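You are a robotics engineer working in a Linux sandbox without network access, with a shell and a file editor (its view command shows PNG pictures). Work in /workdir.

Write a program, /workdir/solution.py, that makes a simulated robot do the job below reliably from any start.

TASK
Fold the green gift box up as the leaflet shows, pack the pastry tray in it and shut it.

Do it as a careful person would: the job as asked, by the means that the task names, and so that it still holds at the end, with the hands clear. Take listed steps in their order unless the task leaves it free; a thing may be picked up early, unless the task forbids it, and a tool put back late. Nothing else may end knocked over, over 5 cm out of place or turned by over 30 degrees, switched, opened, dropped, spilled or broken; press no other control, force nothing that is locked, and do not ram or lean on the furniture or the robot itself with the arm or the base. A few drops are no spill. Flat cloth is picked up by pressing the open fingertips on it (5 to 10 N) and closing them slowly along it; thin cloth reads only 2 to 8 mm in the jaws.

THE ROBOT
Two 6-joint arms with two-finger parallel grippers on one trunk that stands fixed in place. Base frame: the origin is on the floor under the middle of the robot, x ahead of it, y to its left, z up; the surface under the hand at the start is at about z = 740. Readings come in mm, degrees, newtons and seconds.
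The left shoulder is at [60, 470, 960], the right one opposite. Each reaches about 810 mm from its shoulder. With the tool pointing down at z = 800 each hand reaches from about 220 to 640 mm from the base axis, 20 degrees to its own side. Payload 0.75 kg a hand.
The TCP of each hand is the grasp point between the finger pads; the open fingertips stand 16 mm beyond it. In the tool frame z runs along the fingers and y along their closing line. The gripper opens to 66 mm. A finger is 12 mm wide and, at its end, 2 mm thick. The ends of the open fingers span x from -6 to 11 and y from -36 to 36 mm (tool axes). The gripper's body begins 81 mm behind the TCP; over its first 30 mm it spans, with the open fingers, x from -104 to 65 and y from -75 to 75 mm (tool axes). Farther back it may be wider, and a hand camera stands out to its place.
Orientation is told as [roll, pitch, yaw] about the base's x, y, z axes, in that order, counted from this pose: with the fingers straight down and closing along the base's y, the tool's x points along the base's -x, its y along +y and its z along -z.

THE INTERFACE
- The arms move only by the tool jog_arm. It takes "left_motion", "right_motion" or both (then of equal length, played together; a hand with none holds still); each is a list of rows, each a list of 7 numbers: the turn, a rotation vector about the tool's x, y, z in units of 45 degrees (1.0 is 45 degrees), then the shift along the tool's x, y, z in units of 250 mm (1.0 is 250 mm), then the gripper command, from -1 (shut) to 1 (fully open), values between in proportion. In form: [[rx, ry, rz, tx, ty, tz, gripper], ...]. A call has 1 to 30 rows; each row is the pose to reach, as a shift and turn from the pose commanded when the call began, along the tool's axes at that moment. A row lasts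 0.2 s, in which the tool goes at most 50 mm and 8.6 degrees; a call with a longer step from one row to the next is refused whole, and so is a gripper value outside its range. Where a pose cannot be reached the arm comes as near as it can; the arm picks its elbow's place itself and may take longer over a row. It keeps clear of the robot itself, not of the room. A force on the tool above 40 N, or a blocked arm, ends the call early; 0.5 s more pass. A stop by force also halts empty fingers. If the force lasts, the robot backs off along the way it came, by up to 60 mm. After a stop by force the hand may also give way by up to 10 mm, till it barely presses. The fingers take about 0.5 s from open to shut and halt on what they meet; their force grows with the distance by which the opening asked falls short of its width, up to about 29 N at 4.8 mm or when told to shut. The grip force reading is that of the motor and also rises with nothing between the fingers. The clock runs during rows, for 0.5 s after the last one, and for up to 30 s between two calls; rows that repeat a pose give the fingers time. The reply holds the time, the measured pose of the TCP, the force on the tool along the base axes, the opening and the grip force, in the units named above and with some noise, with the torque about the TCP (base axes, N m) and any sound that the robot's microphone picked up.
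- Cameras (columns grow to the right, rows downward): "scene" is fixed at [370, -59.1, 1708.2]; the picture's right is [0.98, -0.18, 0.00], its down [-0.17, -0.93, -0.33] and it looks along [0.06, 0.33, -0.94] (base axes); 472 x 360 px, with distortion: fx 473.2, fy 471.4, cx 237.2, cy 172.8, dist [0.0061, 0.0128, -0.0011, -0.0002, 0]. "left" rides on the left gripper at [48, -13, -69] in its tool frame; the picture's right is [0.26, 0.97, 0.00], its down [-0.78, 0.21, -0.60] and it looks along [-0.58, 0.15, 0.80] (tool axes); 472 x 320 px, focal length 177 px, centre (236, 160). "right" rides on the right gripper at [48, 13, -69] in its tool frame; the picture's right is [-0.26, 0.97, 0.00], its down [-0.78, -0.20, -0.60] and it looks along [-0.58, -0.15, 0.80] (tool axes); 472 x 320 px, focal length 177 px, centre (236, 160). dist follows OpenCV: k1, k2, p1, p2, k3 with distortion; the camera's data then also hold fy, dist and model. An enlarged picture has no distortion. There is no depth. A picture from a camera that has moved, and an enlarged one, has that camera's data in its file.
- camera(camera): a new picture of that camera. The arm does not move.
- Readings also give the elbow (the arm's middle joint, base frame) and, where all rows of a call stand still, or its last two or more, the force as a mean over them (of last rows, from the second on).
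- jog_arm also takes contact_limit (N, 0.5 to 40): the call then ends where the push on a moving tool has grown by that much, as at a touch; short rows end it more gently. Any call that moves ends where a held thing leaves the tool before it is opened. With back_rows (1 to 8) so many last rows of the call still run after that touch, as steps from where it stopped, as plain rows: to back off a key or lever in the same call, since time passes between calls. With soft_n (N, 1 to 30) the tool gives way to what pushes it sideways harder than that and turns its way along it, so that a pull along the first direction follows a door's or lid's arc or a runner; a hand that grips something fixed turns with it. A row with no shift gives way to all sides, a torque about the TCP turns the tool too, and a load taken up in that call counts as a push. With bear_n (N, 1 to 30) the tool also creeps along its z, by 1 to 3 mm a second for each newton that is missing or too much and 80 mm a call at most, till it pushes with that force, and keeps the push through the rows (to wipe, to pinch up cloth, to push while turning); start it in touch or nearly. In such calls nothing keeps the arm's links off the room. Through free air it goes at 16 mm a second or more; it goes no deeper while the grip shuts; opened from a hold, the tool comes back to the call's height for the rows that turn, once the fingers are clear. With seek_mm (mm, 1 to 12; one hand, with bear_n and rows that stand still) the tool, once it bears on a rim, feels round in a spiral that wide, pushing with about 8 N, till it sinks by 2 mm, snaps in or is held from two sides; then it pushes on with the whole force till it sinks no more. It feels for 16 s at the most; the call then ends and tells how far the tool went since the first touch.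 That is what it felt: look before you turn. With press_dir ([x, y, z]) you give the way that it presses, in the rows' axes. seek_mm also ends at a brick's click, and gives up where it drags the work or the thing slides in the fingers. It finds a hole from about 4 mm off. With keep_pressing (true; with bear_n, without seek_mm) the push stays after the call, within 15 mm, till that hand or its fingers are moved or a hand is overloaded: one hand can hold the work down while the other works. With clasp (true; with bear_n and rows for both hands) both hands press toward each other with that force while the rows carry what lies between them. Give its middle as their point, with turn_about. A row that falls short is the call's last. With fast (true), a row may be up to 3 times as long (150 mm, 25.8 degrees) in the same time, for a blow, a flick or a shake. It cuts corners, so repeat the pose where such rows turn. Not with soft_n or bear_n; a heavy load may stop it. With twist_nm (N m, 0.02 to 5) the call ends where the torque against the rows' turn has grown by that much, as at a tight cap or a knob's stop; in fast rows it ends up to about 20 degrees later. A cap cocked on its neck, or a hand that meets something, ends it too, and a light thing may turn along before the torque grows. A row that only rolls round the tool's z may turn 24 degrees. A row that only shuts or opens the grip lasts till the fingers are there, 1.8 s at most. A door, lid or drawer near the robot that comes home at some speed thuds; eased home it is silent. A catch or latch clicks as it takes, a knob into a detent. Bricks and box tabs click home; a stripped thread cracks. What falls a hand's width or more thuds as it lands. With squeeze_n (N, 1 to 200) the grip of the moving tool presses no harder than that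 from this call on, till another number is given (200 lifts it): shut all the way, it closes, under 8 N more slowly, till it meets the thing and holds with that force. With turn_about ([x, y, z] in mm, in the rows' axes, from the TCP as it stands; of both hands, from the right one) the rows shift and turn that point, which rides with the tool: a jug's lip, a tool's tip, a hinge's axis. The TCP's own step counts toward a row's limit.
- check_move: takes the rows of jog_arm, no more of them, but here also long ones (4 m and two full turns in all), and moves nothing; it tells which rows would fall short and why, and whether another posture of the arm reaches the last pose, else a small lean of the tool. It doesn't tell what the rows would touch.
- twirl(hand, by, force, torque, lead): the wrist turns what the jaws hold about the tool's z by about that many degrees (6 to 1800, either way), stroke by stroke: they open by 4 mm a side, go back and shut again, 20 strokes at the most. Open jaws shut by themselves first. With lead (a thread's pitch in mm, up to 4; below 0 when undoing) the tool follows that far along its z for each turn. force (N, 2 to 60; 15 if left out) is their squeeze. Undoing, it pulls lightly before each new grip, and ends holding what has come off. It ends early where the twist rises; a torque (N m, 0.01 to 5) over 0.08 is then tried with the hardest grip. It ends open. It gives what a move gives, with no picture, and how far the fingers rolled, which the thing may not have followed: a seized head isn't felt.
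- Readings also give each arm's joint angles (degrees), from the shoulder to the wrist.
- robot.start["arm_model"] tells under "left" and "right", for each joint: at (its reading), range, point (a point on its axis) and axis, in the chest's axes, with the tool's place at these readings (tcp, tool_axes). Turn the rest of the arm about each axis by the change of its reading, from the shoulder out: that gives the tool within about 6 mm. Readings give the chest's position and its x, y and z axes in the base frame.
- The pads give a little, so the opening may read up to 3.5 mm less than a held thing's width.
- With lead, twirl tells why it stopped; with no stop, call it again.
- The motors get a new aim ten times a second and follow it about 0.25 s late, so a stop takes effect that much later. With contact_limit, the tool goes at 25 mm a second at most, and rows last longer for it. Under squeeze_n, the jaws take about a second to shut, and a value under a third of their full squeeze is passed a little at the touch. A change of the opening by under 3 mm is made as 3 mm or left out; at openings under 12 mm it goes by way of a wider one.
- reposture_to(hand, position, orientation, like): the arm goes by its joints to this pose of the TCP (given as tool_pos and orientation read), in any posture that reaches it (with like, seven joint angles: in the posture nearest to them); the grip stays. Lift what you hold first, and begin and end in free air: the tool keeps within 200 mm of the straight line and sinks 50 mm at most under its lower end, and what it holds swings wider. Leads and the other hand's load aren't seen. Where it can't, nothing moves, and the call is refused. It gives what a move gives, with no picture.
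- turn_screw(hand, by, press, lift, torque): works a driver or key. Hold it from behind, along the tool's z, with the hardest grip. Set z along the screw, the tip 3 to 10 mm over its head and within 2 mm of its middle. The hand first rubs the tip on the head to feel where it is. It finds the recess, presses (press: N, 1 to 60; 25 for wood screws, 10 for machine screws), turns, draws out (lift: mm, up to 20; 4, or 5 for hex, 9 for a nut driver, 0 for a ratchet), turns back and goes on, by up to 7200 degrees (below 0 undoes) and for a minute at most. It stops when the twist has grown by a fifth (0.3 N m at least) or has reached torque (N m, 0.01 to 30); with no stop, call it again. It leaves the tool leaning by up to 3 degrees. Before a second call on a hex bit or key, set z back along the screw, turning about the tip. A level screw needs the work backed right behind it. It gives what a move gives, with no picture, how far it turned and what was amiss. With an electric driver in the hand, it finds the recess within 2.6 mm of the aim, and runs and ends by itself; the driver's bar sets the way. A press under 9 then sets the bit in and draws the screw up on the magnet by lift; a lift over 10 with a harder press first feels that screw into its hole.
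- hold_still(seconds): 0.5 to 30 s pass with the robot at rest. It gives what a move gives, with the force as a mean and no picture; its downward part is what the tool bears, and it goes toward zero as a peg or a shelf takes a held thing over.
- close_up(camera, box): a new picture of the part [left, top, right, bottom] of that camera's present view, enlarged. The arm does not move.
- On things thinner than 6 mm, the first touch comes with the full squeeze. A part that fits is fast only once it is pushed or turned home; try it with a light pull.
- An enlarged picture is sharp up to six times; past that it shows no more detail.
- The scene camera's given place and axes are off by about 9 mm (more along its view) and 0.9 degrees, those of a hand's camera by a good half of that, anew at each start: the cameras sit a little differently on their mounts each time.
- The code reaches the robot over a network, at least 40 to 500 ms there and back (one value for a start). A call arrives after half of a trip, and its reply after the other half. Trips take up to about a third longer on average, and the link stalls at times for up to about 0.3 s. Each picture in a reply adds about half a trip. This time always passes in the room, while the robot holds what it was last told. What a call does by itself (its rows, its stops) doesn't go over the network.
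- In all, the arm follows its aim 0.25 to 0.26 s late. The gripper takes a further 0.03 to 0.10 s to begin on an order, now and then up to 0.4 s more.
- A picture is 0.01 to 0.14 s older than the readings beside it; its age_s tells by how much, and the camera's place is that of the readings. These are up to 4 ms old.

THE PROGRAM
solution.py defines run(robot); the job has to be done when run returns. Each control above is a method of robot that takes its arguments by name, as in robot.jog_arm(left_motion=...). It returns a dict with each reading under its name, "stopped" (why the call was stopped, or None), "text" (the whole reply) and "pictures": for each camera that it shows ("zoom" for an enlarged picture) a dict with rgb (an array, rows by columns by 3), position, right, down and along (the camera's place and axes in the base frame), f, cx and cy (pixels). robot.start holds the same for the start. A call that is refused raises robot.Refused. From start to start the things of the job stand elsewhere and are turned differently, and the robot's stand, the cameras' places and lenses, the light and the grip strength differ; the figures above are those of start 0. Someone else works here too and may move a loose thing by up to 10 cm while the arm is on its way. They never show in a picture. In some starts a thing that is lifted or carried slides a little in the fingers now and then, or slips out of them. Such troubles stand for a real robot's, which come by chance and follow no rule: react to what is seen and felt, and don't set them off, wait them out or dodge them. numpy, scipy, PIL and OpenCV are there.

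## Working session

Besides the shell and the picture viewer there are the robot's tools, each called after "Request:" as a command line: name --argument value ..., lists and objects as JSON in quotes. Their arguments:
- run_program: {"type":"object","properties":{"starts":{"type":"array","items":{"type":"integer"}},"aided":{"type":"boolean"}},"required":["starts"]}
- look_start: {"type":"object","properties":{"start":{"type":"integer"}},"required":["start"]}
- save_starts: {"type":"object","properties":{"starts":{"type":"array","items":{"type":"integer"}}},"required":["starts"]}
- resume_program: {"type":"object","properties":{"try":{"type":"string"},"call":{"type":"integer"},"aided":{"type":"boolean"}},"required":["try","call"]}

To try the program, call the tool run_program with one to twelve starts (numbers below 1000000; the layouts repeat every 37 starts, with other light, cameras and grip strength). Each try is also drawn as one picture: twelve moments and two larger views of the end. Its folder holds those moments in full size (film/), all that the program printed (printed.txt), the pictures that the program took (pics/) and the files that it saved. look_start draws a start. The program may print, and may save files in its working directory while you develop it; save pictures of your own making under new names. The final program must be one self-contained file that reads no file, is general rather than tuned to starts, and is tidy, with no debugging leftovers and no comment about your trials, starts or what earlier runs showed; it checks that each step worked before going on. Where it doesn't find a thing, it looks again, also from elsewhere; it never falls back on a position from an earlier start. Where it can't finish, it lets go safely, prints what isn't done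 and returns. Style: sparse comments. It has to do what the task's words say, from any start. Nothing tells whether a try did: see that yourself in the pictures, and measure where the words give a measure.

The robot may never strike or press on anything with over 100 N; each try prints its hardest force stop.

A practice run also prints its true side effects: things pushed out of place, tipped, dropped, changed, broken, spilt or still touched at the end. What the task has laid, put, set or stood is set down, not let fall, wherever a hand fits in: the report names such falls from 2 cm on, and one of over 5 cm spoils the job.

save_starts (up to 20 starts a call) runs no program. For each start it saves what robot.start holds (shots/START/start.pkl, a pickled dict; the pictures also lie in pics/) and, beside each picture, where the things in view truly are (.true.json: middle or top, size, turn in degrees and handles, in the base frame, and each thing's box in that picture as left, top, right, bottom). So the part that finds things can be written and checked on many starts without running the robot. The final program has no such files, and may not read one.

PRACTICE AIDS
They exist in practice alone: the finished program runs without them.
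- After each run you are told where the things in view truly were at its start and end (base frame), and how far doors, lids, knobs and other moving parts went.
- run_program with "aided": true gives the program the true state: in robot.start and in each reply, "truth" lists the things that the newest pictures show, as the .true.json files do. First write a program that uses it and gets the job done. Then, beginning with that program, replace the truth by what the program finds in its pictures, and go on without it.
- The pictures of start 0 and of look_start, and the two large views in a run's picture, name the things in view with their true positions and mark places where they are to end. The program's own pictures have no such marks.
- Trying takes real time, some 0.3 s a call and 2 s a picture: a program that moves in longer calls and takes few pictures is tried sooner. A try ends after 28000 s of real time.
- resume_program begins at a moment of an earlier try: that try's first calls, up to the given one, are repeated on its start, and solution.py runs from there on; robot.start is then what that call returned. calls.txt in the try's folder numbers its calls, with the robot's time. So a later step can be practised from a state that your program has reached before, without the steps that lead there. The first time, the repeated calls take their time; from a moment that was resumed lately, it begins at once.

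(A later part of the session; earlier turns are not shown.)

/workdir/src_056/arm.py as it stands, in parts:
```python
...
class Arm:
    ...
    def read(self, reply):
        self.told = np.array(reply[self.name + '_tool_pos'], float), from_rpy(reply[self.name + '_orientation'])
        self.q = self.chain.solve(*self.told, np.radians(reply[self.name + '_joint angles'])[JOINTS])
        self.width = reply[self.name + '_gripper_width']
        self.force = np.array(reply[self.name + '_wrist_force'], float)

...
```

Request:
run_program --starts '[420,2003,2097,2075]' --aided true

```text
start 420: the program ran to its end; ended at 948 s after 552 calls; force stops 0; side effects: none; picture: runs/062_start420/film.png
truly, at the start (base frame, mm): green gift box middle [342.0, 78.0, 741.0], turned -35.0 degrees; pastry tray middle [420.0, -227.0, 754.0], turned -52.0 degrees; green gift box inside top [344.0, 81.0, 743.0], turned -35.0 degrees; green gift box left back ear middle [299.0, 204.0, 741.0], turned to 0.0 degrees (shut 90.0, open 0.0); green gift box left outer wall middle [247.0, 145.0, 741.0], turned to -0.0 degrees (shut 90.0, open 0.0); green gift box back wall middle [388.0, 143.0, 741.0], turned to -0.0 degrees (shut 90.0, open 0.0); green gift box left wall top middle [222.0, 163.0, 741.0], turned to -0.0 degrees (shut 90.0, open 0.0); green gift box left lid wing middle [354.0, 262.0, 741.0], turned to 0.0 degrees (shut 90.0, open 0.0); green gift box left inner wall middle [198.0, 181.0, 741.0], turned to -0.0 degrees (shut 90.0, open 0.0); green gift box lid middle [433.0, 206.0, 741.0], turned to -0.0 degrees (shut 90.0, open 0.0); green gift box left front ear middle [209.0, 77.0, 741.0], turned to -0.0 degrees (shut 90.0, open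 0.0); green gift box front wall middle [296.0, 14.0, 741.0], turned to 0.0 degrees (shut 90.0, open 0.0); green gift box right back ear middle [474.0, 79.0, 741.0], turned to 0.0 degrees (shut 90.0, open 0.0); green gift box right outer wall middle [436.0, 11.0, 741.0], turned to -0.0 degrees (shut 90.0, open 0.0); green gift box tuck flap middle [475.0, 266.0, 741.0], turned to -0.0 degrees (shut 90.0, open 0.0); green gift box right lid wing middle [512.0, 150.0, 741.0], turned to 0.0 degrees (shut 90.0, open 0.0)
truly, at the end (base frame, mm): green gift box middle [228.0, 117.0, 741.0], turned 89.0 degrees; pastry tray middle [244.0, 109.0, 757.0], turned 89.0 degrees; green gift box right lid wing middle [229.0, 193.0, 815.0], turned to 92.6 degrees (shut 90.0, open 0.0); green gift box right wall top middle [230.0, 203.0, 796.0], turned to 91.1 degrees (shut 90.0, open 0.0)
truly, parts that move: green gift box left back ear turns from 90 (shut) to 0 (open) degrees: 0 at the start, -69.8 to 90 on the way, 89.4 at the end; green gift box left outer wall turns from 90 (shut) to 0 (open) degrees: -0 at the start, -0.1 to 90.4 on the way, 89.5 at the end; green gift box back wall turns from 90 (shut) to 0 (open) degrees: -0 at the start, -0 to 159.9 on the way, 90 at the end; green gift box left wall top turns from 90 (shut) to 0 (open) degrees: -0 at the start, -0.3 to 93.6 on the way, 88.8 at the end; green gift box left lid wing turns from 90 (shut) to 0 (open) degrees: 0 at the start, 0 to 155.2 on the way, 90.4 at the end; green gift box left inner wall turns from 90 (shut) to 0 (open) degrees: -0 at the start, -0.2 to 107.7 on the way, 90.4 at the end; green gift box lid turns from 90 (shut) to 0 (open) degrees: -0 at the start, -92.4 to 85.7 on the way, 48.5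 at the end; green gift box left front ear turns from 90 (shut) to 0 (open) degrees: -0 at the start, -55.6 to 155.5 on the way, 89.4 at the end
Trying again: the lid panel stands at only 52 degrees
Trying again: the box is not as it was expected
Trying again: the box is not as it was expected
Trying again: the box is not as it was expected
Trying again: the box is not as it was expected
Trying again: the box is not as it was expected
Trying again: the box is not as it was expected

start 2003: the program ran to its end; ended at 866 s after 422 calls; force stops 0; side effects: none; picture: runs/062_start2003/film.png
truly, at the start (base frame, mm): green gift box middle [323.0, 24.0, 741.0], turned -82.0 degrees; pastry tray middle [472.0, -222.0, 754.0], turned -6.0 degrees; green gift box inside top [327.0, 25.0, 743.0], turned -82.0 degrees; green gift box left outer wall middle [306.0, 139.0, 741.0], turned to -0.0 degrees (shut 90.0, open 0.0); green gift box left back ear middle [384.0, 142.0, 741.0], turned to 0.0 degrees (shut 90.0, open 0.0); green gift box back wall middle [401.0, 36.0, 741.0], turned to -0.0 degrees (shut 90.0, open 0.0); green gift box left wall top middle [302.0, 170.0, 741.0], turned to -0.0 degrees (shut 90.0, open 0.0); green gift box left front ear middle [230.0, 119.0, 741.0], turned to -0.0 degrees (shut 90.0, open 0.0); green gift box left inner wall middle [297.0, 199.0, 741.0], turned to -0.0 degrees (shut 90.0, open 0.0); green gift box front wall middle [245.0, 13.0, 741.0], turned to 0.0 degrees (shut 90.0, open 0.0); green gift box left lid wing middle [464.0, 143.0, 741.0], turned to 0.0 degrees (shut 90.0, open 0.0); green gift box lid middle [477.0, 47.0, 741.0], turned to -0.0 degrees (shut 90.0, open 0.0); green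 gift box right back ear middle [415.0, -71.0, 741.0], turned to 0.0 degrees (shut 90.0, open 0.0); green gift box right outer wall middle [339.0, -90.0, 741.0], turned to -0.0 degrees (shut 90.0, open 0.0); green gift box right inner wall middle [348.0, -151.0, 741.0], turned to -0.0 degrees (shut 90.0, open 0.0); green gift box right wall top middle [344.0, -121.0, 741.0], turned to -0.0 degrees (shut 90.0, open 0.0)
truly, at the end (base frame, mm): green gift box middle [396.0, 5.0, 741.0], turned 89.0 degrees; green gift box left wall top middle [395.0, -80.0, 796.0], turned to 93.6 degrees (shut 90.0, open 0.0); green gift box left outer wall middle [395.0, -84.0, 769.0], turned to 89.5 degrees (shut 90.0, open 0.0); green gift box left inner wall middle [395.0, -77.0, 769.0], turned to 85.6 degrees (shut 90.0, open 0.0); green gift box left front ear middle [425.0, -81.0, 768.0], turned to 89.4 degrees (shut 90.0, open 0.0)
truly, parts that move: green gift box left outer wall turns from 90 (shut) to 0 (open) degrees: -0 at the start, -0.1 to 90.4 on the way, 89.5 at the end; green gift box left back ear turns from 90 (shut) to 0 (open) degrees: 0 at the start, -69.5 to 90 on the way, 89.4 at the end; green gift box back wall turns from 90 (shut) to 0 (open) degrees: -0 at the start, -0.1 to 159.8 on the way, 91.1 at the end; green gift box left wall top turns from 90 (shut) to 0 (open) degrees: -0 at the start, -0.1 to 95.1 on the way, 93.6 at the end; green gift box left front ear turns from 90 (shut) to 0 (open) degrees: -0 at the start, -43.5 to 156 on the way, 89.4 at the end; green gift box left inner wall turns from 90 (shut) to 0 (open) degrees: -0 at the start, -0.1 to 104.7 on the way, 85.6 at the end; green gift box front wall turns from 90 (shut) to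 0 (open) degrees: 0 at the start, 0 to 150.7 on the way, 89.3 at the end; green gift box left lid wing turns from 90 (shut) to 0 (open) degrees: 0 at the start, -0.1 to 156 on the way, 91.8 at the end
Trying again: the blank is not where it was
Trying again: the blank is not where it was
Trying again: the right wall did not click home

start 2097: the program ran to its end; ended at 750 s after 370 calls; force stops 0; side effects: none; picture: runs/062_start2097/film.png
truly, at the start (base frame, mm): green gift box middle [338.0, 94.0, 741.0], turned -77.0 degrees; pastry tray middle [386.0, -208.0, 754.0], turned 76.0 degrees; green gift box inside top [342.0, 95.0, 743.0], turned -77.0 degrees; green gift box left outer wall middle [312.0, 207.0, 741.0], turned to -0.0 degrees (shut 90.0, open 0.0); green gift box back wall middle [415.0, 111.0, 741.0], turned to -0.0 degrees (shut 90.0, open 0.0); green gift box front wall middle [261.0, 77.0, 741.0], turned to 0.0 degrees (shut 90.0, open 0.0); green gift box left back ear middle [390.0, 216.0, 741.0], turned to 0.0 degrees (shut 90.0, open 0.0); green gift box left front ear middle [239.0, 182.0, 741.0], turned to -0.0 degrees (shut 90.0, open 0.0); green gift box left wall top middle [306.0, 237.0, 741.0], turned to -0.0 degrees (shut 90.0, open 0.0); green gift box left inner wall middle [299.0, 267.0, 741.0], turned to -0.0 degrees (shut 90.0, open 0.0); green gift box right inner wall middle [376.0, -79.0, 741.0], turned to -0.0 degrees (shut 90.0, open 0.0); green gift box right outer wall middle [363.0, -19.0, 741.0], turned to -0.0 degrees (shut 90.0, open 0.0); green gift box lid middle [490.0, 128.0, 741.0], turned to -0.0 degrees (shut 90.0, open 0.0); green gift box right wall top middle [370.0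, -49.0, 741.0], turned to -0.0 degrees (shut 90.0, open 0.0); green gift box left lid wing middle [470.0, 223.0, 741.0], turned to 0.0 degrees (shut 90.0, open 0.0); green gift box right back ear middle [437.0, 6.0, 741.0], turned to 0.0 degrees (shut 90.0, open 0.0)
truly, at the end (base frame, mm): green gift box middle [394.0, 5.0, 741.0], turned 89.0 degrees; green gift box right wall top middle [396.0, 90.0, 796.0], turned to 94.7 degrees (shut 90.0, open 0.0); green gift box right outer wall middle [396.0, 94.0, 769.0], turned to 89.5 degrees (shut 90.0, open 0.0); green gift box right inner wall middle [396.0, 87.0, 769.0], turned to 84.6 degrees (shut 90.0, open 0.0); green gift box right lid wing middle [395.0, 81.0, 774.0], turned to 94.4 degrees (shut 90.0, open 0.0); green gift box right front ear middle [425.0, 90.0, 768.0], turned to 89.4 degrees (shut 90.0, open 0.0)
truly, parts that move: green gift box left outer wall turns from 90 (shut) to 0 (open) degrees: -0 at the start, -0 to 90.4 on the way, 89.5 at the end; green gift box back wall turns from 90 (shut) to 0 (open) degrees: -0 at the start, -0 to 161.2 on the way, 91.2 at the end; green gift box front wall turns from 90 (shut) to 0 (open) degrees: 0 at the start, 0 to 152.4 on the way, 89.3 at the end; green gift box left back ear turns from 90 (shut) to 0 (open) degrees: 0 at the start, -74 to 155.2 on the way, 89.4 at the end; green gift box left front ear turns from 90 (shut) to 0 (open) degrees: -0 at the start, -49.9 to 155.7 on the way, 89.4 at the end; green gift box left wall top turns from 90 (shut) to 0 (open) degrees: -0 at the start, -0.1 to 98.3 on the way, 93.8 at the end; green gift box left inner wall turns from 90 (shut) to 0 (open) degrees: -0 at the start, -0.2 to 106.4 on the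 way, 85.4 at the end; green gift box right inner wall turns from 90 (shut) to 0 (open) degrees: -0 at the start, -0.2 to 109.5 on the way, 84.6 at the end
Trying again: the right front ear panel stands at only -26 degrees

start 2075: the program ran to its end; ended at 785 s after 399 calls; force stops 0; side effects: none; picture: runs/062_start2075/film.png
truly, at the start (base frame, mm): green gift box middle [316.0, 35.0, 741.0], turned -95.0 degrees; pastry tray middle [406.0, -260.0, 754.0], turned -105.0 degrees; green gift box inside top [320.0, 35.0, 743.0], turned -95.0 degrees; green gift box left outer wall middle [326.0, 151.0, 741.0], turned to -0.0 degrees (shut 90.0, open 0.0); green gift box left back ear middle [403.0, 136.0, 741.0], turned to 0.0 degrees (shut 90.0, open 0.0); green gift box back wall middle [395.0, 29.0, 741.0], turned to -0.0 degrees (shut 90.0, open 0.0); green gift box left wall top middle [329.0, 182.0, 741.0], turned to -0.0 degrees (shut 90.0, open 0.0); green gift box left front ear middle [248.0, 149.0, 741.0], turned to -0.0 degrees (shut 90.0, open 0.0); green gift box front wall middle [238.0, 42.0, 741.0], turned to 0.0 degrees (shut 90.0, open 0.0); green gift box left inner wall middle [331.0, 212.0, 741.0], turned to -0.0 degrees (shut 90.0, open 0.0); green gift box right back ear middle [384.0, -78.0, 741.0], turned to 0.0 degrees (shut 90.0, open 0.0); green gift box right lid wing middle [464.0, -75.0, 741.0], turned to 0.0 degrees (shut 90.0, open 0.0); green gift box right inner wall middle [301.0, -141.0, 741.0], turned to -0.0 degrees (shut 90.0, open 0.0); green gift box left lid wing middle [481.0, 118.0, 741.0], turned to 0.0 degrees (shut 90.0, open 0.0); green gift box lid middle [472.0, 22.0, 741.0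], turned to -0.0 degrees (shut 90.0, open 0.0); green gift box right wall top middle [303.0, -111.0, 741.0], turned to -0.0 degrees (shut 90.0, open 0.0)
truly, at the end (base frame, mm): green gift box middle [385.0, 1.0, 741.0], turned 92.0 degrees; pastry tray middle [386.0, -8.0, 757.0], turned -88.0 degrees; green gift box right wall top middle [382.0, 86.0, 796.0], turned to 94.1 degrees (shut 90.0, open 0.0); green gift box left wall top middle [388.0, -84.0, 796.0], turned to 93.8 degrees (shut 90.0, open 0.0); green gift box right outer wall middle [382.0, 89.0, 769.0], turned to 89.5 degrees (shut 90.0, open 0.0); green gift box left outer wall middle [388.0, -87.0, 769.0], turned to 89.5 degrees (shut 90.0, open 0.0); green gift box left back ear middle [359.0, -85.0, 767.0], turned to 89.4 degrees (shut 90.0, open 0.0); green gift box right inner wall middle [382.0, 82.0, 769.0], turned to 85.1 degrees (shut 90.0, open 0.0); green gift box left inner wall middle [387.0, -80.0, 769.0], turned to 85.4 degrees (shut 90.0, open 0.0); green gift box right lid wing middle [381.0, 76.0, 775.0], turned to 94.8 degrees (shut 90.0, open 0.0); green gift box left lid wing middle [386.0, -58.0, 785.0], turned to 152.8 degrees (shut 90.0, open 0.0)
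truly, parts that move: green gift box left outer wall turns from 90 (shut) to 0 (open) degrees: -0 at the start, -0 to 90.4 on the way, 89.5 at the end; green gift box left back ear turns from 90 (shut) to 0 (open) degrees: 0 at the start, -68.9 to 154.9 on the way, 89.4 at the end; green gift box back wall turns from 90 (shut) to 0 (open) degrees: -0 at the start, -0 to 159.6 on the way, 91 at the end; green gift box left wall top turns from 90 (shut) to 0 (open) degrees: -0 at the start, -0.1 to 98.7 on the way, 93.8 at the end; green gift box left front ear turns from 90 (shut) to 0 (open) degrees: -0 at the start, -52.6 to 155.5 on the way, 89.4 at the end; green gift box front wall turns from 90 (shut) to 0 (open) degrees: 0 at the start, 0 to 153.1 on the way, 89.3 at the end; green gift box left inner wall turns from 90 (shut) to 0 (open) degrees: -0 at the start, -0.2 to 109.1 on the way, 85.4 at the end; green gift box right back ear turns from 90 (shut) to 0 (open) degrees: 0 at the start, -68.9 to 149.4 on the way, 89.4 at the end
Trying again: the lid panel stands at only 70 degrees
Trying again: a pose was out of reach
```

```bash
cd /workdir; ./sm 4
```

```text
062_start2003: [0 the blank is not where it was] [0 the blank is not where it was] [8 the right wall did not click home] DONE
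062_start2075: [14 the lid panel stands at only 70 degrees] [14 a pose was out of reach] DONE
062_start2097: [5 the right front ear panel stands at only -26 degrees] DONE
062_start420: [14 the lid panel stands at only 52 degrees] [14 the box is not as it was expected] [14 the box is not as it was expected] [14 the box is not as it was expected] [14 the box is not as it was expected] [14 the box is not as it was expected] [14 the box is not as it was expected] GAVE UP
```

```bash
cd /workdir && awk '/^## 13/,0' runs/062_start420/log.txt | cut -c1-330 | head -40; echo; awk '/^## 13/,0' runs/062_start2075/log.txt | cut -c1-330 | head -50
```

```text
## 13 fold the tuck  t=516
520.2 look 443 0.92 | box 391,-1,741 y181 t0 tray 392,-1,757 y91 t0 Lt=91 Rt=95 Ri=84 Ro=90 Li=88 Lo=90 LFe=89 F=90 B=91 lid=-33 tuck=3 Lw=91 Rw=93 | est 393.3,-1.6 y181.0 F=89 B=89 lid=-31 tuck=7 LFe=90 LBe=90 Lw=92 Lo=90 Li=90 RFe=90 RBe=90 Rw=92 Ro=90 Ri=90
524.8 holding l[ -1.4 -86.3  58.3] e[-1.4 -0.3  0.1] F[ 1 -2 16] w0 | box 391,-1,741 y181 t0 tray 392,-1,757 y91 t0 Lt=91 Rt=95 Ri=84 Ro=90 Li=88 LFe=89 LBe=89 F=90 B=91 lid=-33 tuck=3 Lw=91 Rw=93
535.3 tuck bent r[ 79.7 -21.4 145.8] e[-2.3 -1.4  2.4] F[8 4 2] w2 l[ -1.3 -86.2  58.3] e[-1.3 -0.2  0.1] F[ 1 -2 16] w0 | box 391,-1,741 y181 t0 tray 392,-1,757 y91 t0 Lt=91 Rt=95 Ri=84 Ro=90 Li=88 Lo=90 LBe=89 F=90 B=89 lid=-31 tuck=112 Lw=91 Rw=93
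538.5 look 250 0.90 | box 391,-1,741 y181 t0 tray 392,-1,757 y91 t0 Lt=91 Rt=95 Ri=84 Ro=90 Li=88 LFe=89 LBe=89 F=90 B=90 lid=-33 tuck=63 Lw=91 Rw=93 | est 392.6,-2.1 y180.5 F=89 B=89 lid=-32 tuck=65 LFe=90 LBe=90 Lw=92 Lo=90 Li=90 RFe=90 RBe=90 Rw=92 Ro=90 Ri=90
## 14 shut the lid  t=541
544.0 look 467 0.98 | box 391,-1,741 y181 t0 tray 392,-1,757 y91 t0 Lt=91 Rt=95 Ri=84 Ro=90 Li=88 RFe=89 RBe=89 F=90 B=90 lid=-33 tuck=63 Lw=91 Rw=93 | est 393.5,-2.0 y180.9 F=89 B=89 lid=-32 tuck=65 LFe=90 LBe=90 Lw=92 Lo=90 Li=90 RFe=90 RBe=90 Rw=92 Ro=90 Ri=90
548.5 holding l[ -1.  -85.8  58.3] e[-1.   0.2  0.1] F[ 0 -1 16] w0 | box 391,-1,741 y181 t0 tray 392,-1,757 y91 t0 Lt=91 Rt=95 Ri=84 Ro=90 Li=88 LFe=89 LBe=89 F=90 B=90 lid=-33 tuck=63 Lw=91 Rw=93
554.9 half shut r[-24.2   3.8  98.3] e[-6.7  3.8  2.5] F[8 7 3] w37 | box 391,-1,741 y181 t0 tray 392,-1,757 y91 t0 Lt=91 Rt=95 Ri=84 Ro=90 Li=88 Lo=90 LFe=89 F=90 B=90 lid=57 tuck=101 Lw=91 Rw=93
556.6 tuck in r[-31.6   2.3  86.8] e[-3.1  2.3  8.9] F[12 12 10] w36 | box 391,-1,741 y181 t0 tray 392,-1,757 y91 t0 Lt=91 Rt=95 Ri=84 Ro=90 Li=88 Lo=90 LFe=89 F=90 B=91 lid=61 tuck=102 Lw=91 Rw=93
564.1 pressed r[-50.8  -4.6  65.2] e[ 3.4 -4.6  3.2] F[5 2 9] w49 l[ -1.  -86.1  58.2] e[-1.  -0.1 -0. ] F[ 0 -1 17] w0 | box 391,-1,741 y181 t0 tray 392,-1,757 y91 t0 Lt=91 Rt=95 Ri=84 Ro=90 Li=88 Lo=90 LFe=89 F=91 B=91 lid=86 tuck=50 Lw=91 Rw=93
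572.4 located | box 391,-1,741 y181 t0 tray 392,-1,757 y91 t0 Lt=91 Li=88 Lo=90 LFe=89 LBe=89 Lw=91 | est 393.4,-1.9 y180.8 F=89 B=89 lid=88 tuck=90 LFe=90 LBe=90 Lw=92 Lo=90 Li=90 RFe=90 RBe=90 Rw=92 Ro=90 Ri=90
580.8 look 873 0.95 | box 391,-1,741 y181 t0 tray 392,-1,757 y91 t0 Lt=91 Lo=90 Lw=91 | est 393.4,-1.9 y180.8 F=89 B=89 lid=52 tuck=48 LFe=90 LBe=90 Lw=92 Lo=90 Li=90 RFe=90 RBe=90 Rw=91 Ro=90 Ri=90
  ** FAILED the lid panel stands at only 52 degrees
589.8 located | box 391,-1,741 y181 t0 tray 392,-1,757 y91 t0 Lt=91 Lo=90 Lw=91 | est 393.6,-2.2 y180.8 F=89 B=89 lid=52 tuck=48 LFe=90 LBe=90 Lw=92 Lo=90 Li=90 RFe=90 RBe=90 Rw=91 Ro=90 Ri=90
597.9 look 930 0.96 | box 391,-1,741 y181 t0 tray 392,-1,757 y91 t0 Lt=91 Lo=90 Lw=91 | est 393.5,-2.2 y180.8 F=89 B=89 lid=52 tuck=49 LFe=90 LBe=90 Lw=92 Lo=90 Li=90 RFe=90 RBe=90 Rw=91 Ro=90 Ri=90
607.5 look 316 0.93 | box 379,11,741 y180 t0 tray 382,8,757 y90 t0 Lt=91 Rt=95 Ri=84 Ro=90 Lo=90 F=91 B=91 lid=58 tuck=57 Lw=91 Rw=93 | est 381.0,10.5 y179.4 F=89 B=89 lid=60 tuck=55 LFe=90 LBe=90 Lw=92 Lo=90 Li=90 RFe=90 RBe=90 Rw=90 Ro=90 Ri=90
612.9 turned r[-53.8  57.1  34.3] e[-2.5  2.1 -1.7] F[-13 -15  -3] w0 | box 346,29,741 y174 t0 tray 350,26,757 y85 t0 Lt=91 Rt=95 Ri=84 Ro=90 Li=88 Lo=90 F=91 B=91 lid=59 tuck=71 Lw=91 Rw=93
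618.5 located | box 334,31,741 y170 t0 tray 340,27,757 y81 t0 Lt=91 Li=88 Lo=90 Lw=91 | est 336.0,30.2 y170.2 F=89 B=89 lid=60 tuck=55 LFe=90 LBe=90 Lw=92 Lo=90 Li=90 RFe=90 RBe=90 Rw=90 Ro=90 Ri=90
623.8 look 255 0.94 | box 320,44,741 y168 t0 tray 328,38,757 y79 t0 Lt=91 Rt=94 Ri=85 Ro=90 Li=88 Lo=90 F=91 B=90 lid=56 tuck=66 Lw=91 Rw=93 | est 322.6,43.4 y167.7 F=89 B=89 lid=58 tuck=65 LFe=90 LBe=90 Lw=92 Lo=90 Li=90 RFe=90 RBe=90 Rw=90 Ro=90 Ri=90
629.8 turned r[-128.7   63.8   39. ] e[-3.3  0.7  3. ] F[ 9 15  2] w0 | box 301,60,741 y164 t0 tray 309,53,757 y75 t0 Lt=91 Rt=94 Ri=85 Ro=90 Li=88 Lo=90 F=91 B=90 lid=48 tuck=64 Lw=91 Rw=93
636.1 located | box 301,60,741 y164 t0 tray 309,53,757 y75 t0  | est 303.5,58.7 y163.7 F=89 B=89 lid=58 tuck=65 LFe=90 LBe=90 Lw=92 Lo=90 Li=90 RFe=90 RBe=90 Rw=90 Ro=90 Ri=90
641.1 look 173 0.87 | box 288,73,741 y161 t0 tray 297,64,757 y72 t0 Lt=91 Rt=94 Ri=85 Ro=90 Li=89 Lo=90 F=91 B=90 lid=55 tuck=67 Lw=91 Rw=93 | est 290.5,72.1 y160.6 F=89 B=89 lid=58 tuck=65 LFe=90 LBe=90 Lw=92 Lo=90 Li=90 RFe=90 RBe=90 Rw=90 Ro=90 Ri=90
647.6 turned r[-174.8   63.9   38.9] e[-2.8  0.5  2.9] F[ 7 16  2] w0 | box 271,91,741 y157 t0 tray 280,81,757 y69 t0 Lt=91 Rt=94 Ri=85 Ro=90 Li=89 Lo=90 F=91 B=90 lid=49 tuck=64 Lw=91 Rw=93
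653.9 located | box 271,91,741 y157 t0 tray 280,81,757 y69 t0 Rw=93 | est 273.7,89.6 y156.6 F=89 B=89 lid=58 tuck=65 LFe=90 LBe=90 Lw=92 Lo=90 Li=90 RFe=90 RBe=90 Rw=90 Ro=90 Ri=90
659.0 look 194 0.84 | box 261,104,741 y154 t0 tray 270,92,757 y66 t0 Lt=90 Rt=94 Ri=85 Ro=90 Li=89 Lo=90 RBe=89 F=91 B=90 lid=54 tuck=73 Lw=91 Rw=93 | est 263.0,102.9 y154.0 F=89 B=89 lid=55 tuck=72 LFe=90 LBe=90 Lw=92 Lo=90 Li=90 RFe=90 RBe=90 Rw=91 Ro=90 Ri=90
666.0 turned r[-219.1   58.9   39.1] e[-2.7 -0.2  3.1] F[ 5 17  1] w0 | box 258,110,741 y157 t0 tray 268,99,757 y69 t0 Lt=90 Rt=94 Ri=85 Ro=90 Li=89 Lo=90 F=91 B=90 lid=49 tuck=64 Lw=91 Rw=93
672.2 located | box 258,110,741 y157 t0 tray 268,99,757 y69 t0 Rt=94 Rw=93 | est 260.6,108.8 y156.6 F=89 B=89 lid=55 tuck=72 LFe=90 LBe=90 Lw=92 Lo=90 Li=90 RFe=90 RBe=90 Rw=91 Ro=90 Ri=90
678.1 look 165 0.90 | box 255,116,741 y160 t0 tray 266,105,757 y72 t0 Lt=90 Rt=94 Ri=85 Ro=90 Li=89 Lo=90 RBe=89 F=91 B=89 lid=51 tuck=83 Lw=91 Rw=93 | est 256.2,115.4 y158.9 F=89 B=89 lid=53 tuck=81 LFe=90 LBe=90 Lw=92 Lo=90 Li=90 RFe=90 RBe=90 Rw=91 Ro=90 Ri=90
685.9 turned r[-224.5   86.5   39.9] e[-3.1 -0.1  3.9] F[ 6 15  1] w0 | box 253,119,741 y161 t0 tray 264,108,757 y74 t0 Lt=90 Rt=94 Ri=85 Ro=90 Lo=90 RBe=89 F=91 B=90 lid=48 tuck=64 Lw=91 Rw=93
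691.9 located | box 253,119,741 y161 t0 tray 264,108,757 y74 t0 Rt=94 Rw=93 | est 255.3,117.8 y161.2 F=89 B=89 lid=53 tuck=81 LFe=90 LBe=90 Lw=92 Lo=90 Li=90 RFe=90 RBe=90 Rw=91 Ro=90 Ri=90
697.4 look 160 0.89 | box 250,123,741 y164 t0 tray 261,113,757 y76 t0 Lt=90 Rt=94 Ri=86 Ro=90 Lo=90 RBe=89 F=91 B=89 lid=51 tuck=83 Lw=91 Rw=93 | est 251.1,122.7 y163.1 F=89 B=89 lid=53 tuck=81 LFe=90 LBe=90 Lw=92 Lo=90 Li=90 RFe=90 RBe=90 Rw=91 Ro=90 Ri=90
704.5 turned r[-225.1  109.4   39.3] e[-3.7  1.4  3.3] F[ 7 16  2] w0 | box 248,125,741 y165 t0 tray 260,115,757 y77 t0 Lt=90 Rt=94 Ri=86 Ro=90 Lo=90 RBe=89 F=91 B=90 lid=48 tuck=64 Lw=91 Rw=93
711.2 located | box 248,125,741 y165 t0 tray 260,115,757 y77 t0 Rt=94 Rw=93 | est 250.4,124.3 y164.8 F=89 B=89 lid=53 tuck=81 LFe=90 LBe=90 Lw=92 Lo=90 Li=90 RFe=90 RBe=90 Rw=91 Ro=90 Ri=90
716.1 look 23 0.25 | box 238,118,741 y173 t0 tray 251,110,757 y85 t0 Lt=90 Rt=94 Ri=86 Ro=90 Lo=90 RBe=89 F=91 B=90 lid=61 tuck=65 Lw=91 Rw=93 | est 249.4,115.4 y163.5 F=89 B=89 lid=28 tuck=80 LFe=90 LBe=90 Lw=92 Lo=90 Li=90 RFe=90 RBe=90 Rw=91 Ro=90 Ri=90
  ** FAILED the box is not as it was expected
724.6 located | box 233,119,741 y176 t0 tray 247,111,757 y87 t0 Rt=94 Rw=93 | est 249.3,143.5 y176.0 F=89 B=89 lid=28 tuck=80 LFe=90 LBe=90 Lw=92 Lo=90 Li=90 RFe=90 RBe=90 Rw=91 Ro=90 Ri=90
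733.3 look 610 0.84 | box 233,119,741 y176 t0 tray 247,111,757 y87 t0 Rt=94 Rw=93 | est 234.8,118.1 y176.2 F=89 B=89 lid=50 tuck=63 LFe=90 LBe=90 Lw=39 Lo=30 Li=55 RFe=90 RBe=90 Rw=91 Ro=90 Ri=90
743.4 look 77 0.55 | box 227,111,741 y180 t0 tray 241,105,757 y91 t0 Lt=90 Rt=94 Ri=86 Ro=90 Li=90 Lo=90 F=91 lid=57 tuck=75 Lw=91 Rw=93 | est 226.3,110.8 y179.4 F=89 B=89 lid=60 tuck=70 LFe=90 LBe=90 Lw=39 Lo=30 Li=55 RFe=90 RBe=90 Rw=91 Ro=90 Ri=90
750.7 turned l[-207.6   64.3   40. ] e[-1.6  0.6  4. ] F[  9 -11   1] w0 | box 227,109,741 y180 t0 tray 241,104,757 y91 t0 Lt=89 Rt=93 Ri=86 Ro=90 Lo=90 F=91 lid=49 tuck=64 Lw=90 Rw=93

## 13 fold the tuck  t=585
590.8 look 176 0.86 | box 399,-9,741 y180 t0 tray 400,-22,757 y-89 t0 Lt=94 Rt=95 Ri=84 Ro=90 Li=85 Lo=90 LBe=89 F=90 B=91 lid=-34 tuck=5 Lw=96 Rw=95 | est 397.7,-8.9 y179.9 F=89 B=89 lid=-31 tuck=2 LFe=90 LBe=90 Lw=92 Lo=90 Li=90 RFe=90 RBe=90 Rw=92 Ro=90 Ri=90
597.2 turned r[-34.4  37.7  36. ] e[-0.4  1.6  0. ] F[-12 -13  -4] w2 | box 383,-1,741 y180 t0 tray 384,-15,757 y-90 t0 Lt=94 Rt=95 Ri=84 Ro=90 Li=85 Lo=90 RFe=89 LBe=89 F=90 B=91 lid=-35 Lw=96 Rw=95
602.9 located | box 383,-1,741 y180 t0 tray 384,-15,757 y-90 t0 Lt=94 Rt=95 Ri=84 Ro=90 Li=85 Lo=90 RFe=89 LBe=89 tuck=5 Lw=96 Rw=95 | est 381.3,-1.3 y179.8 F=89 B=89 lid=-31 tuck=2 LFe=90 LBe=90 Lw=92 Lo=90 Li=90 RFe=90 RBe=90 Rw=92 Ro=90 Ri=90
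608.0 look 300 0.96 | box 383,-1,741 y180 t0 tray 384,-15,757 y-90 t0 Lt=94 Rt=95 Ri=84 Ro=90 Li=85 RFe=89 LBe=89 F=90 B=91 lid=-35 tuck=5 Lw=96 Rw=95 | est 381.5,-1.1 y179.5 F=89 B=89 lid=-31 tuck=2 LFe=90 LBe=90 Lw=92 Lo=90 Li=90 RFe=90 RBe=90 Rw=92 Ro=90 Ri=90
613.8 holding l[  0.9 -85.5  57.9] e[ 0.9  0.5 -0.3] F[-1  0 17] w0 | box 383,-1,741 y180 t0 tray 384,-15,757 y-90 t0 Lt=94 Rt=95 Ri=85 Ro=90 Li=85 Lo=90 LBe=89 F=90 B=91 lid=-35 tuck=5 Lw=96 Rw=95
625.6 tuck bent r[ 77.8 -21.1 145.4] e[-4.2 -1.1  2. ] F[5 4 1] w2 l[  1.3 -85.   58. ] e[ 1.3  1.  -0.3] F[-1  1 16] w0 | box 384,-2,741 y180 t0 tray 385,-16,757 y-89 t0 Lt=94 Rt=95 Ri=85 Ro=90 Li=85 Lo=90 LBe=89 F=90 B=89 lid=-32 tuck=112 Lw=96 Rw=95
629.3 look 352 0.92 | box 384,-2,741 y180 t0 tray 385,-16,757 y-89 t0 Lt=94 Rt=95 Ri=85 Ro=90 Li=85 Lo=90 LBe=89 F=90 B=90 lid=-34 tuck=64 Lw=96 Rw=95 | est 382.2,-2.1 y180.0 F=89 B=89 lid=-34 tuck=67 LFe=90 LBe=90 Lw=92 Lo=90 Li=90 RFe=90 RBe=90 Rw=92 Ro=90 Ri=90
## 14 shut the lid  t=633
636.1 look 397 0.98 | box 384,-2,741 y180 t0 tray 385,-15,757 y-89 t0 Lt=94 Rt=95 Ri=85 Ro=90 Li=85 Lo=90 RBe=89 LBe=89 B=90 lid=-34 tuck=64 Lw=96 Rw=95 | est 382.3,-2.1 y180.0 F=89 B=89 lid=-34 tuck=67 LFe=90 LBe=90 Lw=92 Lo=90 Li=90 RFe=90 RBe=90 Rw=92 Ro=90 Ri=90
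641.9 holding l[  1.  -85.5  57.8] e[ 1.   0.5 -0.4] F[-1 -1 18] w0 | box 384,-2,741 y180 t0 tray 385,-15,757 y-89 t0 Lt=94 Rt=95 Ri=85 Ro=90 Li=85 Lo=90 LBe=89 F=90 B=90 lid=-34 tuck=64 Lw=96 Rw=95
648.0 half shut r[-22.9   2.4  99.3] e[-5.4  2.4  3.4] F[4 6 4] w39 | box 384,-2,741 y180 t0 tray 385,-16,757 y-89 t0 Lt=94 Rt=95 Ri=85 Ro=90 Li=85 Lo=90 LBe=89 F=90 B=91 lid=54 tuck=104 Lw=96 Rw=95
649.5 tuck in r[-32.2   2.2  79.8] e[-3.7  2.2  1.8] F[6 8 4] w36 | box 384,-2,741 y180 t0 tray 385,-16,757 y-89 t0 Lt=94 Rt=95 Ri=85 Ro=90 Li=85 Lo=90 LBe=89 F=90 B=90 lid=68 tuck=105 Lw=96 Rw=95
657.4 pressed r[-50.4  -9.9  85.1] e[ 3.7 -9.9 23. ] F[13 12 24] w51 l[ -1.  -86.6  57.4] e[-1.  -0.6 -0.8] F[-1 -1 17] w0 | box 394,0,741 y186 t0 tray 397,-12,757 y-83 t0 Lt=94 Rt=94 Ri=85 Ro=90 Li=85 Lo=90 LBe=90 F=89 B=91 lid=68 tuck=104 Lw=100 Rw=95
666.6 located | box 395,0,741 y186 t0 tray 397,-12,757 y-83 t0 Lt=94 Rt=94 Ri=85 Ro=90 Li=85 Lo=90 LBe=89 Lw=99 Rw=95 | est 392.8,0.2 y186.2 F=89 B=89 lid=88 tuck=90 LFe=90 LBe=90 Lw=92 Lo=90 Li=90 RFe=90 RBe=90 Rw=92 Ro=90 Ri=90
676.4 look 590 0.95 | box 395,0,741 y186 t0 Lt=94 Rt=94 Ri=85 Ro=90 Li=85 Lo=90 LBe=89 Lw=99 Rw=95 | est 392.8,0.1 y186.1 F=89 B=89 lid=70 tuck=98 LFe=90 LBe=90 Lw=93 Lo=90 Li=90 RFe=90 RBe=90 Rw=92 Ro=90 Ri=90
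  ** FAILED the lid panel stands at only 70 degrees
686.3 located | box 395,0,741 y186 t0 Lt=94 Rt=94 Ri=85 Ro=90 Li=85 Lo=90 LBe=89 Lw=99 Rw=95 | est 392.9,0.2 y186.1 F=89 B=89 lid=70 tuck=98 LFe=90 LBe=90 Lw=93 Lo=90 Li=90 RFe=90 RBe=90 Rw=92 Ro=90 Ri=90
696.1 look 592 0.95 | box 395,0,741 y186 t0 Lt=94 Rt=94 Ri=85 Ro=90 Li=85 Lo=90 LBe=89 Lw=99 Rw=95 | est 392.8,0.1 y186.2 F=89 B=89 lid=71 tuck=102 LFe=90 LBe=90 Lw=95 Lo=90 Li=90 RFe=90 RBe=90 Rw=92 Ro=90 Ri=90
706.1 look 151 0.89 | box 395,0,741 y186 t0 Lt=94 Rt=94 Ri=85 Ro=90 Li=85 Lo=90 LBe=89 F=89 B=91 lid=67 tuck=103 Lw=99 Rw=95 | est 393.0,0.2 y186.3 F=89 B=89 lid=71 tuck=102 LFe=90 LBe=90 Lw=95 Lo=90 Li=90 RFe=90 RBe=90 Rw=92 Ro=90 Ri=90
712.9 turned r[-61.3  42.6  89.2] e[-27.9  -6.6  53.2] F[-12  -7  26] w0 | box 397,1,758 y186 t19 tray 404,-9,772 y-83 t19 Lt=94 Rt=94 Ri=85 Ro=90 Li=85 Lo=90 LBe=90 F=89 B=91 lid=68 tuck=103 Lw=105 Rw=95
   !!  ["right hand out of reach, : row 1 (row 1: the arm can't take that pose from this posture; short by 0.0 mm and 6.0 degrees)"]
  ** FAILED a pose was out of reach
725.9 located | box 385,1,741 y182 t0 tray 386,-8,757 y-88 t0 Lt=94 Rt=94 Ri=85 Ro=90 Li=85 Lo=90 LBe=89 Lw=124 Rw=95 | est 383.1,1.0 y181.7 F=89 B=89 lid=71 tuck=102 LFe=90 LBe=90 Lw=95 Lo=90 Li=90 RFe=90 RBe=90 Rw=92 Ro=90 Ri=90
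735.8 look 713 0.92 | box 385,1,741 y182 t0 tray 386,-8,757 y-88 t0 Lt=94 Rt=94 Ri=85 Ro=90 Li=85 Lo=90 LBe=89 Lw=124 Rw=95 | est 382.8,1.0 y181.6 F=89 B=89 lid=75 tuck=103 LFe=90 LBe=90 Lw=95 Lo=90 Li=90 RFe=90 RBe=90 Rw=91 Ro=90 Ri=90
744.9 look 380 0.96 | box 385,1,741 y182 t0 tray 386,-8,757 y-88 t0 Lt=94 Rt=94 Ri=85 Ro=90 Li=85 Lo=90 LBe=89 F=89 B=90 lid=74 tuck=100 Lw=124 Rw=95 | est 383.8,1.0 y182.3 F=89 B=89 lid=75 tuck=103 LFe=90 LBe=90 Lw=95 Lo=90 Li=90 RFe=90 RBe=90 Rw=91 Ro=90 Ri=90
750.8 holding l[ -0.  -86.9  57.2] e[-0.  -0.9 -1.1] F[ 1 -2 16] w0 | box 385,1,741 y182 t0 tray 386,-8,757 y-88 t0 Lt=94 Rt=94 Ri=85 Ro=90 Li=85 Lo=90 LBe=89 F=89 B=90 lid=74 tuck=100 Lw=124 Rw=95
755.5 half shut r[-14.1   0.2  93. ] e[ 3.4  0.2 -2.8] F[9 7 1] w37 | box 385,1,741 y182 t0 tray 386,-8,757 y-88 t0 Lt=94 Rt=94 Ri=85 Ro=90 Li=85 Lo=90 LBe=89 F=89 B=90 lid=74 tuck=100 Lw=123 Rw=95
757.1 tuck in r[-20.5  -4.2  79. ] e[ 8.  -4.2  1. ] F[11  8  5] w36 | box 385,1,741 y182 t0 tray 386,-8,757 y-88 t0 Lt=94 Rt=94 Ri=85 Ro=90 Li=85 Lo=90 LBe=89 F=89 B=91 lid=84 tuck=95 Lw=142 Rw=95
765.0 pressed r[-52.3   0.6  57.2] e[ 1.8  0.6 -4.9] F[5 5 5] w50 l[ -0.  -86.9  57.2] e[-0.  -0.9 -1.1] F[ 1 -1 16] w0 | box 385,1,741 y182 t0 tray 386,-8,757 y-88 t0 Lt=94 Rt=94 Ri=85 Ro=90 Li=85 Lo=90 LBe=89 F=89 B=91 lid=92 tuck=88 Lw=153 Rw=95
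774.4 located | box 385,1,741 y182 t0 tray 386,-8,757 y-88 t0 Lt=94 Rt=94 Ri=85 Ro=90 Li=85 Lo=90 LBe=89 Lw=153 Rw=95 | est 383.0,0.9 y181.7 F=89 B=89 lid=88 tuck=90 LFe=90 LBe=90 Lw=95 Lo=90 Li=90 RFe=90 RBe=90 Rw=91 Ro=90 Ri=90
784.4 look 847 0.89 | box 385,1,741 y182 t0 tray 386,-8,757 y-88 t0 Lt=94 Rt=94 Ri=85 Ro=90 Li=85 Lo=90 LBe=89 Lw=153 Rw=95 | est 381.9,0.9 y181.8 F=89 B=89 lid=89 tuck=90 LFe=90 LBe=90 Lw=95 Lo=90 Li=90 RFe=90 RBe=90 Rw=91 Ro=90 Ri=90
DONE
```

View /workdir/runs/062_start420/film.png

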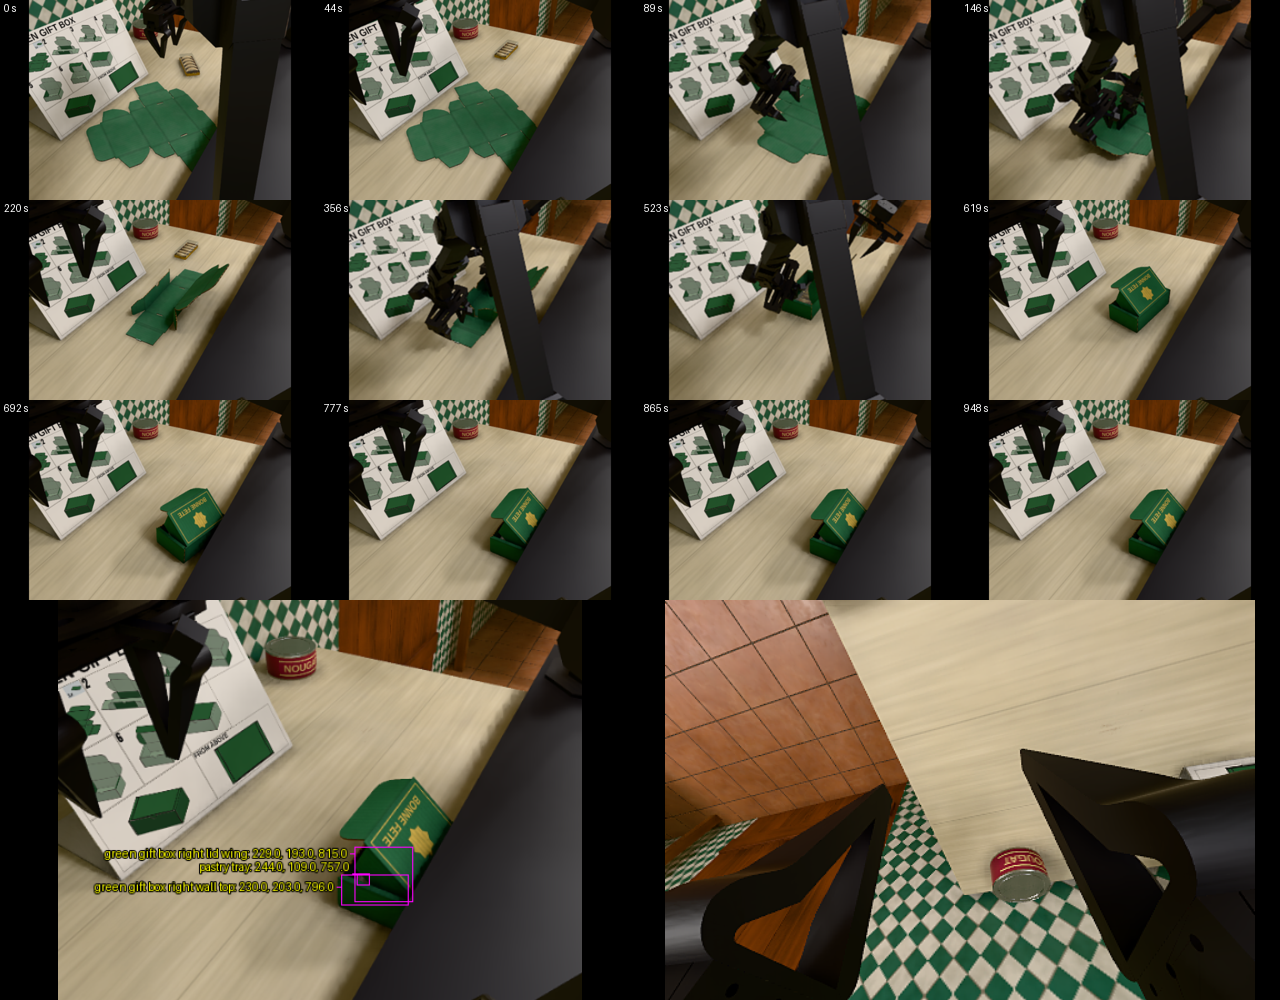

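```bash
cd /workdir && python3 - <<'E'
import glob,re,numpy as np
for d in sorted(glob.glob('runs/0[4-6]*')):
    try: L=open(d+'/log.txt').read().split('\n')
    except: continue
    s=''
    for l in L:
        for k in ('half shut','tuck in'):
            if k in l:
                m=re.search(r'e(\[.*?\]) F(\[.*?\]) w(\d+)',l); g=lambda n:(re.search(r' %s=(-?\d+)'%n,l) or [0,'?'])[1]
                s+=' | %s e%s w%s lid%s tuck%s B%s'%(k[:4],m[1],m[3],g('lid'),g('tuck'),g('B'))
                if k=='tuck in':
                    b=re.search(r'box (-?\d+),(-?\d+),\d+ y(-?\d+)',l); t=re.search(r'tray (-?\d+),(-?\d+)',l)
                    if b and t: s+=' tray %d,%d'%(int(t[1])-int(b[1]),int(t[2])-int(b[2]))
    if s: print(d[5:].replace('start',''),s[:230])
E
awk '/^## 10/,/^## 11/' runs/062_start2075/log.txt | cut -c1-200
```

```text
047_10  | half e[-4.8  0.9  4.4] w38 lid51 tuck108 B91 | tuck e[-2.8  1.   3.1] w35 lid65 tuck110 B91 tray 1,1
048_0  | half e[-4.6  1.9  4.5] w38 lid52 tuck107 B91 | tuck e[-3.1  2.   1.4] w36 lid67 tuck108 B91 tray -2,1
050_14  | half e[-6.   1.5  4.3] w38 lid51 tuck113 B90 | tuck e[-3.9  1.7  2.8] w36 lid65 tuck114 B90 tray 3,0
050_23  | half e[-5.2  2.5  3.6] w38 lid54 tuck107 B91 | tuck e[-3.6  2.7  1.8] w35 lid68 tuck107 B90 tray -2,1
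050_9  | half e[-5.5  1.2  3.8] w39 lid53 tuck111 B91 | tuck e[-3.4  1.2  1.8] w36 lid68 tuck112 B91 tray 2,0
051_16  | half e[-6.2  1.4  4.4] w39 lid53 tuck112 B90 | tuck e[-3.4  1.7  2.9] w36 lid68 tuck114 B90 tray 0,2
051_20  | half e[-5.5  1.4  3.5] w37 lid56 tuck106 B90 | tuck e[-3.1  1.6  1.2] w36 lid70 tuck105 B90 tray -2,0
051_22  | half e[-6.7  2.3  2.9] w37 lid54 tuck107 B91 | tuck e[-3.7  2.4  1.8] w35 lid68 tuck109 B90 tray -2,-1
051_24  | half e[-0.4  0.5  3.6] w39 lid44 tuck121 B91 | tuck e[2.3 0.5 2.4] w35 lid61 tuck124 B91 tray 0,1
052_42  | half e[-4.3  1.9  1.8] w38 lid58 tuck107 B91 | tuck e[-1.1  1.8  1.6] w35 lid72 tuck108 B90 tray 1,-3
052_46  | half e[-5.6  0.7  4. ] w38 lid52 tuck111 B90 | tuck e[-2.9  1.4  3.3] w36 lid66 tuck113 B90 tray 1,3
052_65  | half e[-3.9  0.2  5.2] w39 lid56 tuck105 B90 | tuck e[-1.6  0.3  2.5] w36 lid72 tuck107 B90 tray -2,1
052_69  | half e[-7.4  1.4  3.1] w37 lid55 tuck109 B91 | tuck e[-4.5  1.7  2.4] w35 lid69 tuck111 B90 tray -2,1
052_73  | half e[-5.8  1.6  3.4] w39 lid53 tuck109 B91 | tuck e[-3.3  1.9  2. ] w36 lid68 tuck110 B90 tray 1,0
053_19  | half e[-5.8  1.3  4. ] w38 lid54 tuck108 B90 | tuck e[-3.7  1.2  1.6] w35 lid69 tuck109 B90 tray -1,2
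053_30  | half e[-5.8  1.3  3.7] w38 lid52 tuck112 B90 | tuck e[-3.8  1.5  1.8] w36 lid66 tuck113 B90 tray 0,3
053_35  | half e[-4.5  0.8  4.2] w37 lid54 tuck108 B90 | tuck e[-1.9  0.4  2.2] w37 lid69 tuck108 B? tray -2,3
053_71  | half e[-4.8  0.6  5. ] w38 lid53 tuck110 B90 | tuck e[-2.8  1.4  2.7] w35 lid68 tuck110 B90 tray 3,-2
055_113  | half e[-5.4  1.9  2.4] w37 lid55 tuck107 B91 | tuck e[-2.7  1.7  0.8] w37 lid70 tuck106 B90 tray -2,0
055_151  | half e[-4.1  0.5  3.5] w38 lid55 tuck109 B90 | tuck e[-2.1  0.7  1.7] w35 lid69 tuck110 B90 tray 3,-3
055_189  | half e[-4.7  0.9  3.2] w39 lid54 tuck107 B90 | tuck e[-2.3  0.9  1.2] w37 lid69 tuck108 B90 tray 2,-1
055_228  | half e[-5.4  1.5  2.6] w39 lid56 tuck114 B91 | tuck e[-2.7  1.6  1.5] w35 lid69 tuck116 B90 tray -3,-1
055_266  | half e[-4.2  0.3  4.7] w38 lid52 tuck108 B91 | tuck e[-1.9  0.3  3.4] w36 lid66 tuck110 B90 tray 0,0
055_75  | half e[-6.3  2.   2.5] w37 lid54 tuck106 B90 | tuck e[-3.5  2.6  1.5] w34 lid68 tuck107 B90 tray 2,4
056_304  | half e[-4.5  1.6  4.3] w38 lid53 tuck106 B91 | tuck e[-2.4  1.7  2.2] w35 lid67 tuck107 B90 tray -1,-1
056_344  | half e[-4.6  0.8  3.8] w38 lid54 tuck108 B90 | tuck e[-2.4  1.1  2.7] w36 lid68 tuck109 B90 tray -1,0
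056_382  | half e[-4.7  1.2  4.2] w38 lid55 tuck107 B90 | tuck e[-2.8  1.5  3.3] w35 lid69 tuck107 B90 tray -1,1
056_459  | half e[-5.4  2.4  5.1] w38 lid52 tuck111 B90 | tuck e[-3.7  2.6  2.9] w36 lid67 tuck112 B90 tray 1,0
056_498  | half e[-3.9  0.3  3.9] w38 lid54 tuck110 B90 | tuck e[-2.3  0.4  2.6] w36 lid68 tuck111 B90 tray 0,-2
056_536  | half e[-4.1  1.9  4.9] w38 lid50 tuck117 B90 | tuck e[-2.2  2.   3.4] w36 lid63 tuck118 B90 tray 2,3
062_2003  | half e[-7.   1.4  2.8] w39 lid53 tuck112 B90 | tuck e[-3.5  1.7  1. ] w36 lid68 tuck115 B90 tray -1,-3
062_2075  | half e[-5.4  2.4  3.4] w39 lid54 tuck104 B91 | tuck e[-3.7  2.2  1.8] w36 lid68 tuck105 B90 tray 1,-14 | half e[ 3.4  0.2 -2.8] w37 lid74 tuck100 B90 | tuck e[ 8.  -4.2  1. ] w36 lid84 tuck95 B91 tray 1,-9
062_2097  | half e[-4.1  1.2  3.4] w38 lid54 tuck109 B90 | tuck e[-1.4  1.2  2.1] w36 lid68 tuck110 B90 tray 0,0
062_420  | half e[-6.7  3.8  2.5] w37 lid57 tuck101 B90 | tuck e[-3.1  2.3  8.9] w36 lid61 tuck102 B91 tray 1,0
## 10 pack the tray  t=465
   tray [ 479. -331.  270.] 0.8144488
   tray [ 479. -331.  270.] 0.8052019
482.0 at tray r[-100.2  330.8   16.8] e[-0.8  1.9  1.8] F[-2  1  3] w66 | box 384,-1,742 y180 t0 tray 485,-329,754 y-90 t0 Lt=94 Rt=95 Ri=84 Ro=90 Li=85 Lo=90 LBe=89 F=89 lid=-47 tuck=4
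484.8 gripped r[-99.4 330.3  15.8] e[0.1 1.5 0.8] F[1 1 6] w55 | box 384,-1,742 y180 t0 tray 483,-329,754 y-90 t0 Lt=94 Rt=95 Ri=84 Ro=90 Li=85 Lo=90 LBe=89 F=89 lid=-47 tuck=4
488.6 look 494 0.95 | box 384,-1,742 y180 t0 tray 382,-195,767 y-90 t1 Lt=94 Rt=95 Ri=84 Ro=90 Li=85 Lo=90 LBe=89 F=89 B=89 lid=-47 tuck=4 | est 381.3,-1.4 y179.7 F=89 B=89 lid=-46 tuck=4 LFe=90 LBe=9
   tray [ 377.9 -176.6  270. ] 0.45023388
488.6 over box -21.0 r[  2.7 196.   36.5] e[0.5 0.7 0. ] F[ 0  1 -5] w55 | box 384,-1,742 y180 t0 tray 382,-195,767 y-90 t1 Lt=94 Rt=95 Ri=84 Ro=90 Li=85 Lo=90 LBe=89 F=89 B=89 lid=-47 tuck=4
496.0 set down r[ 2.8 19.1 19.7] e[ 0.8 -1.9  3.3] F[0 1 3] w55 | box 384,-9,741 y180 t0 tray 381,-22,765 y-90 t7 Lt=94 Rt=95 Ri=84 Ro=90 Li=85 Lo=90 RFe=89 RBe=89 LBe=89 F=89 B=89 lid=-47
506.6 look 189 0.89 | box 381,-9,741 y180 t0 tray 380,-23,757 y-90 t0 Lt=94 Rt=95 Ri=84 Ro=90 Li=85 Lo=90 LBe=89 F=89 B=89 lid=-47 tuck=4 | est 377.9,-10.5 y179.2 F=89 B=89 lid=-46 tuck=3 LFe=90 LBe=9
   floor 0.00 rim 1.00
## 11 fold the left wing  t=512
```

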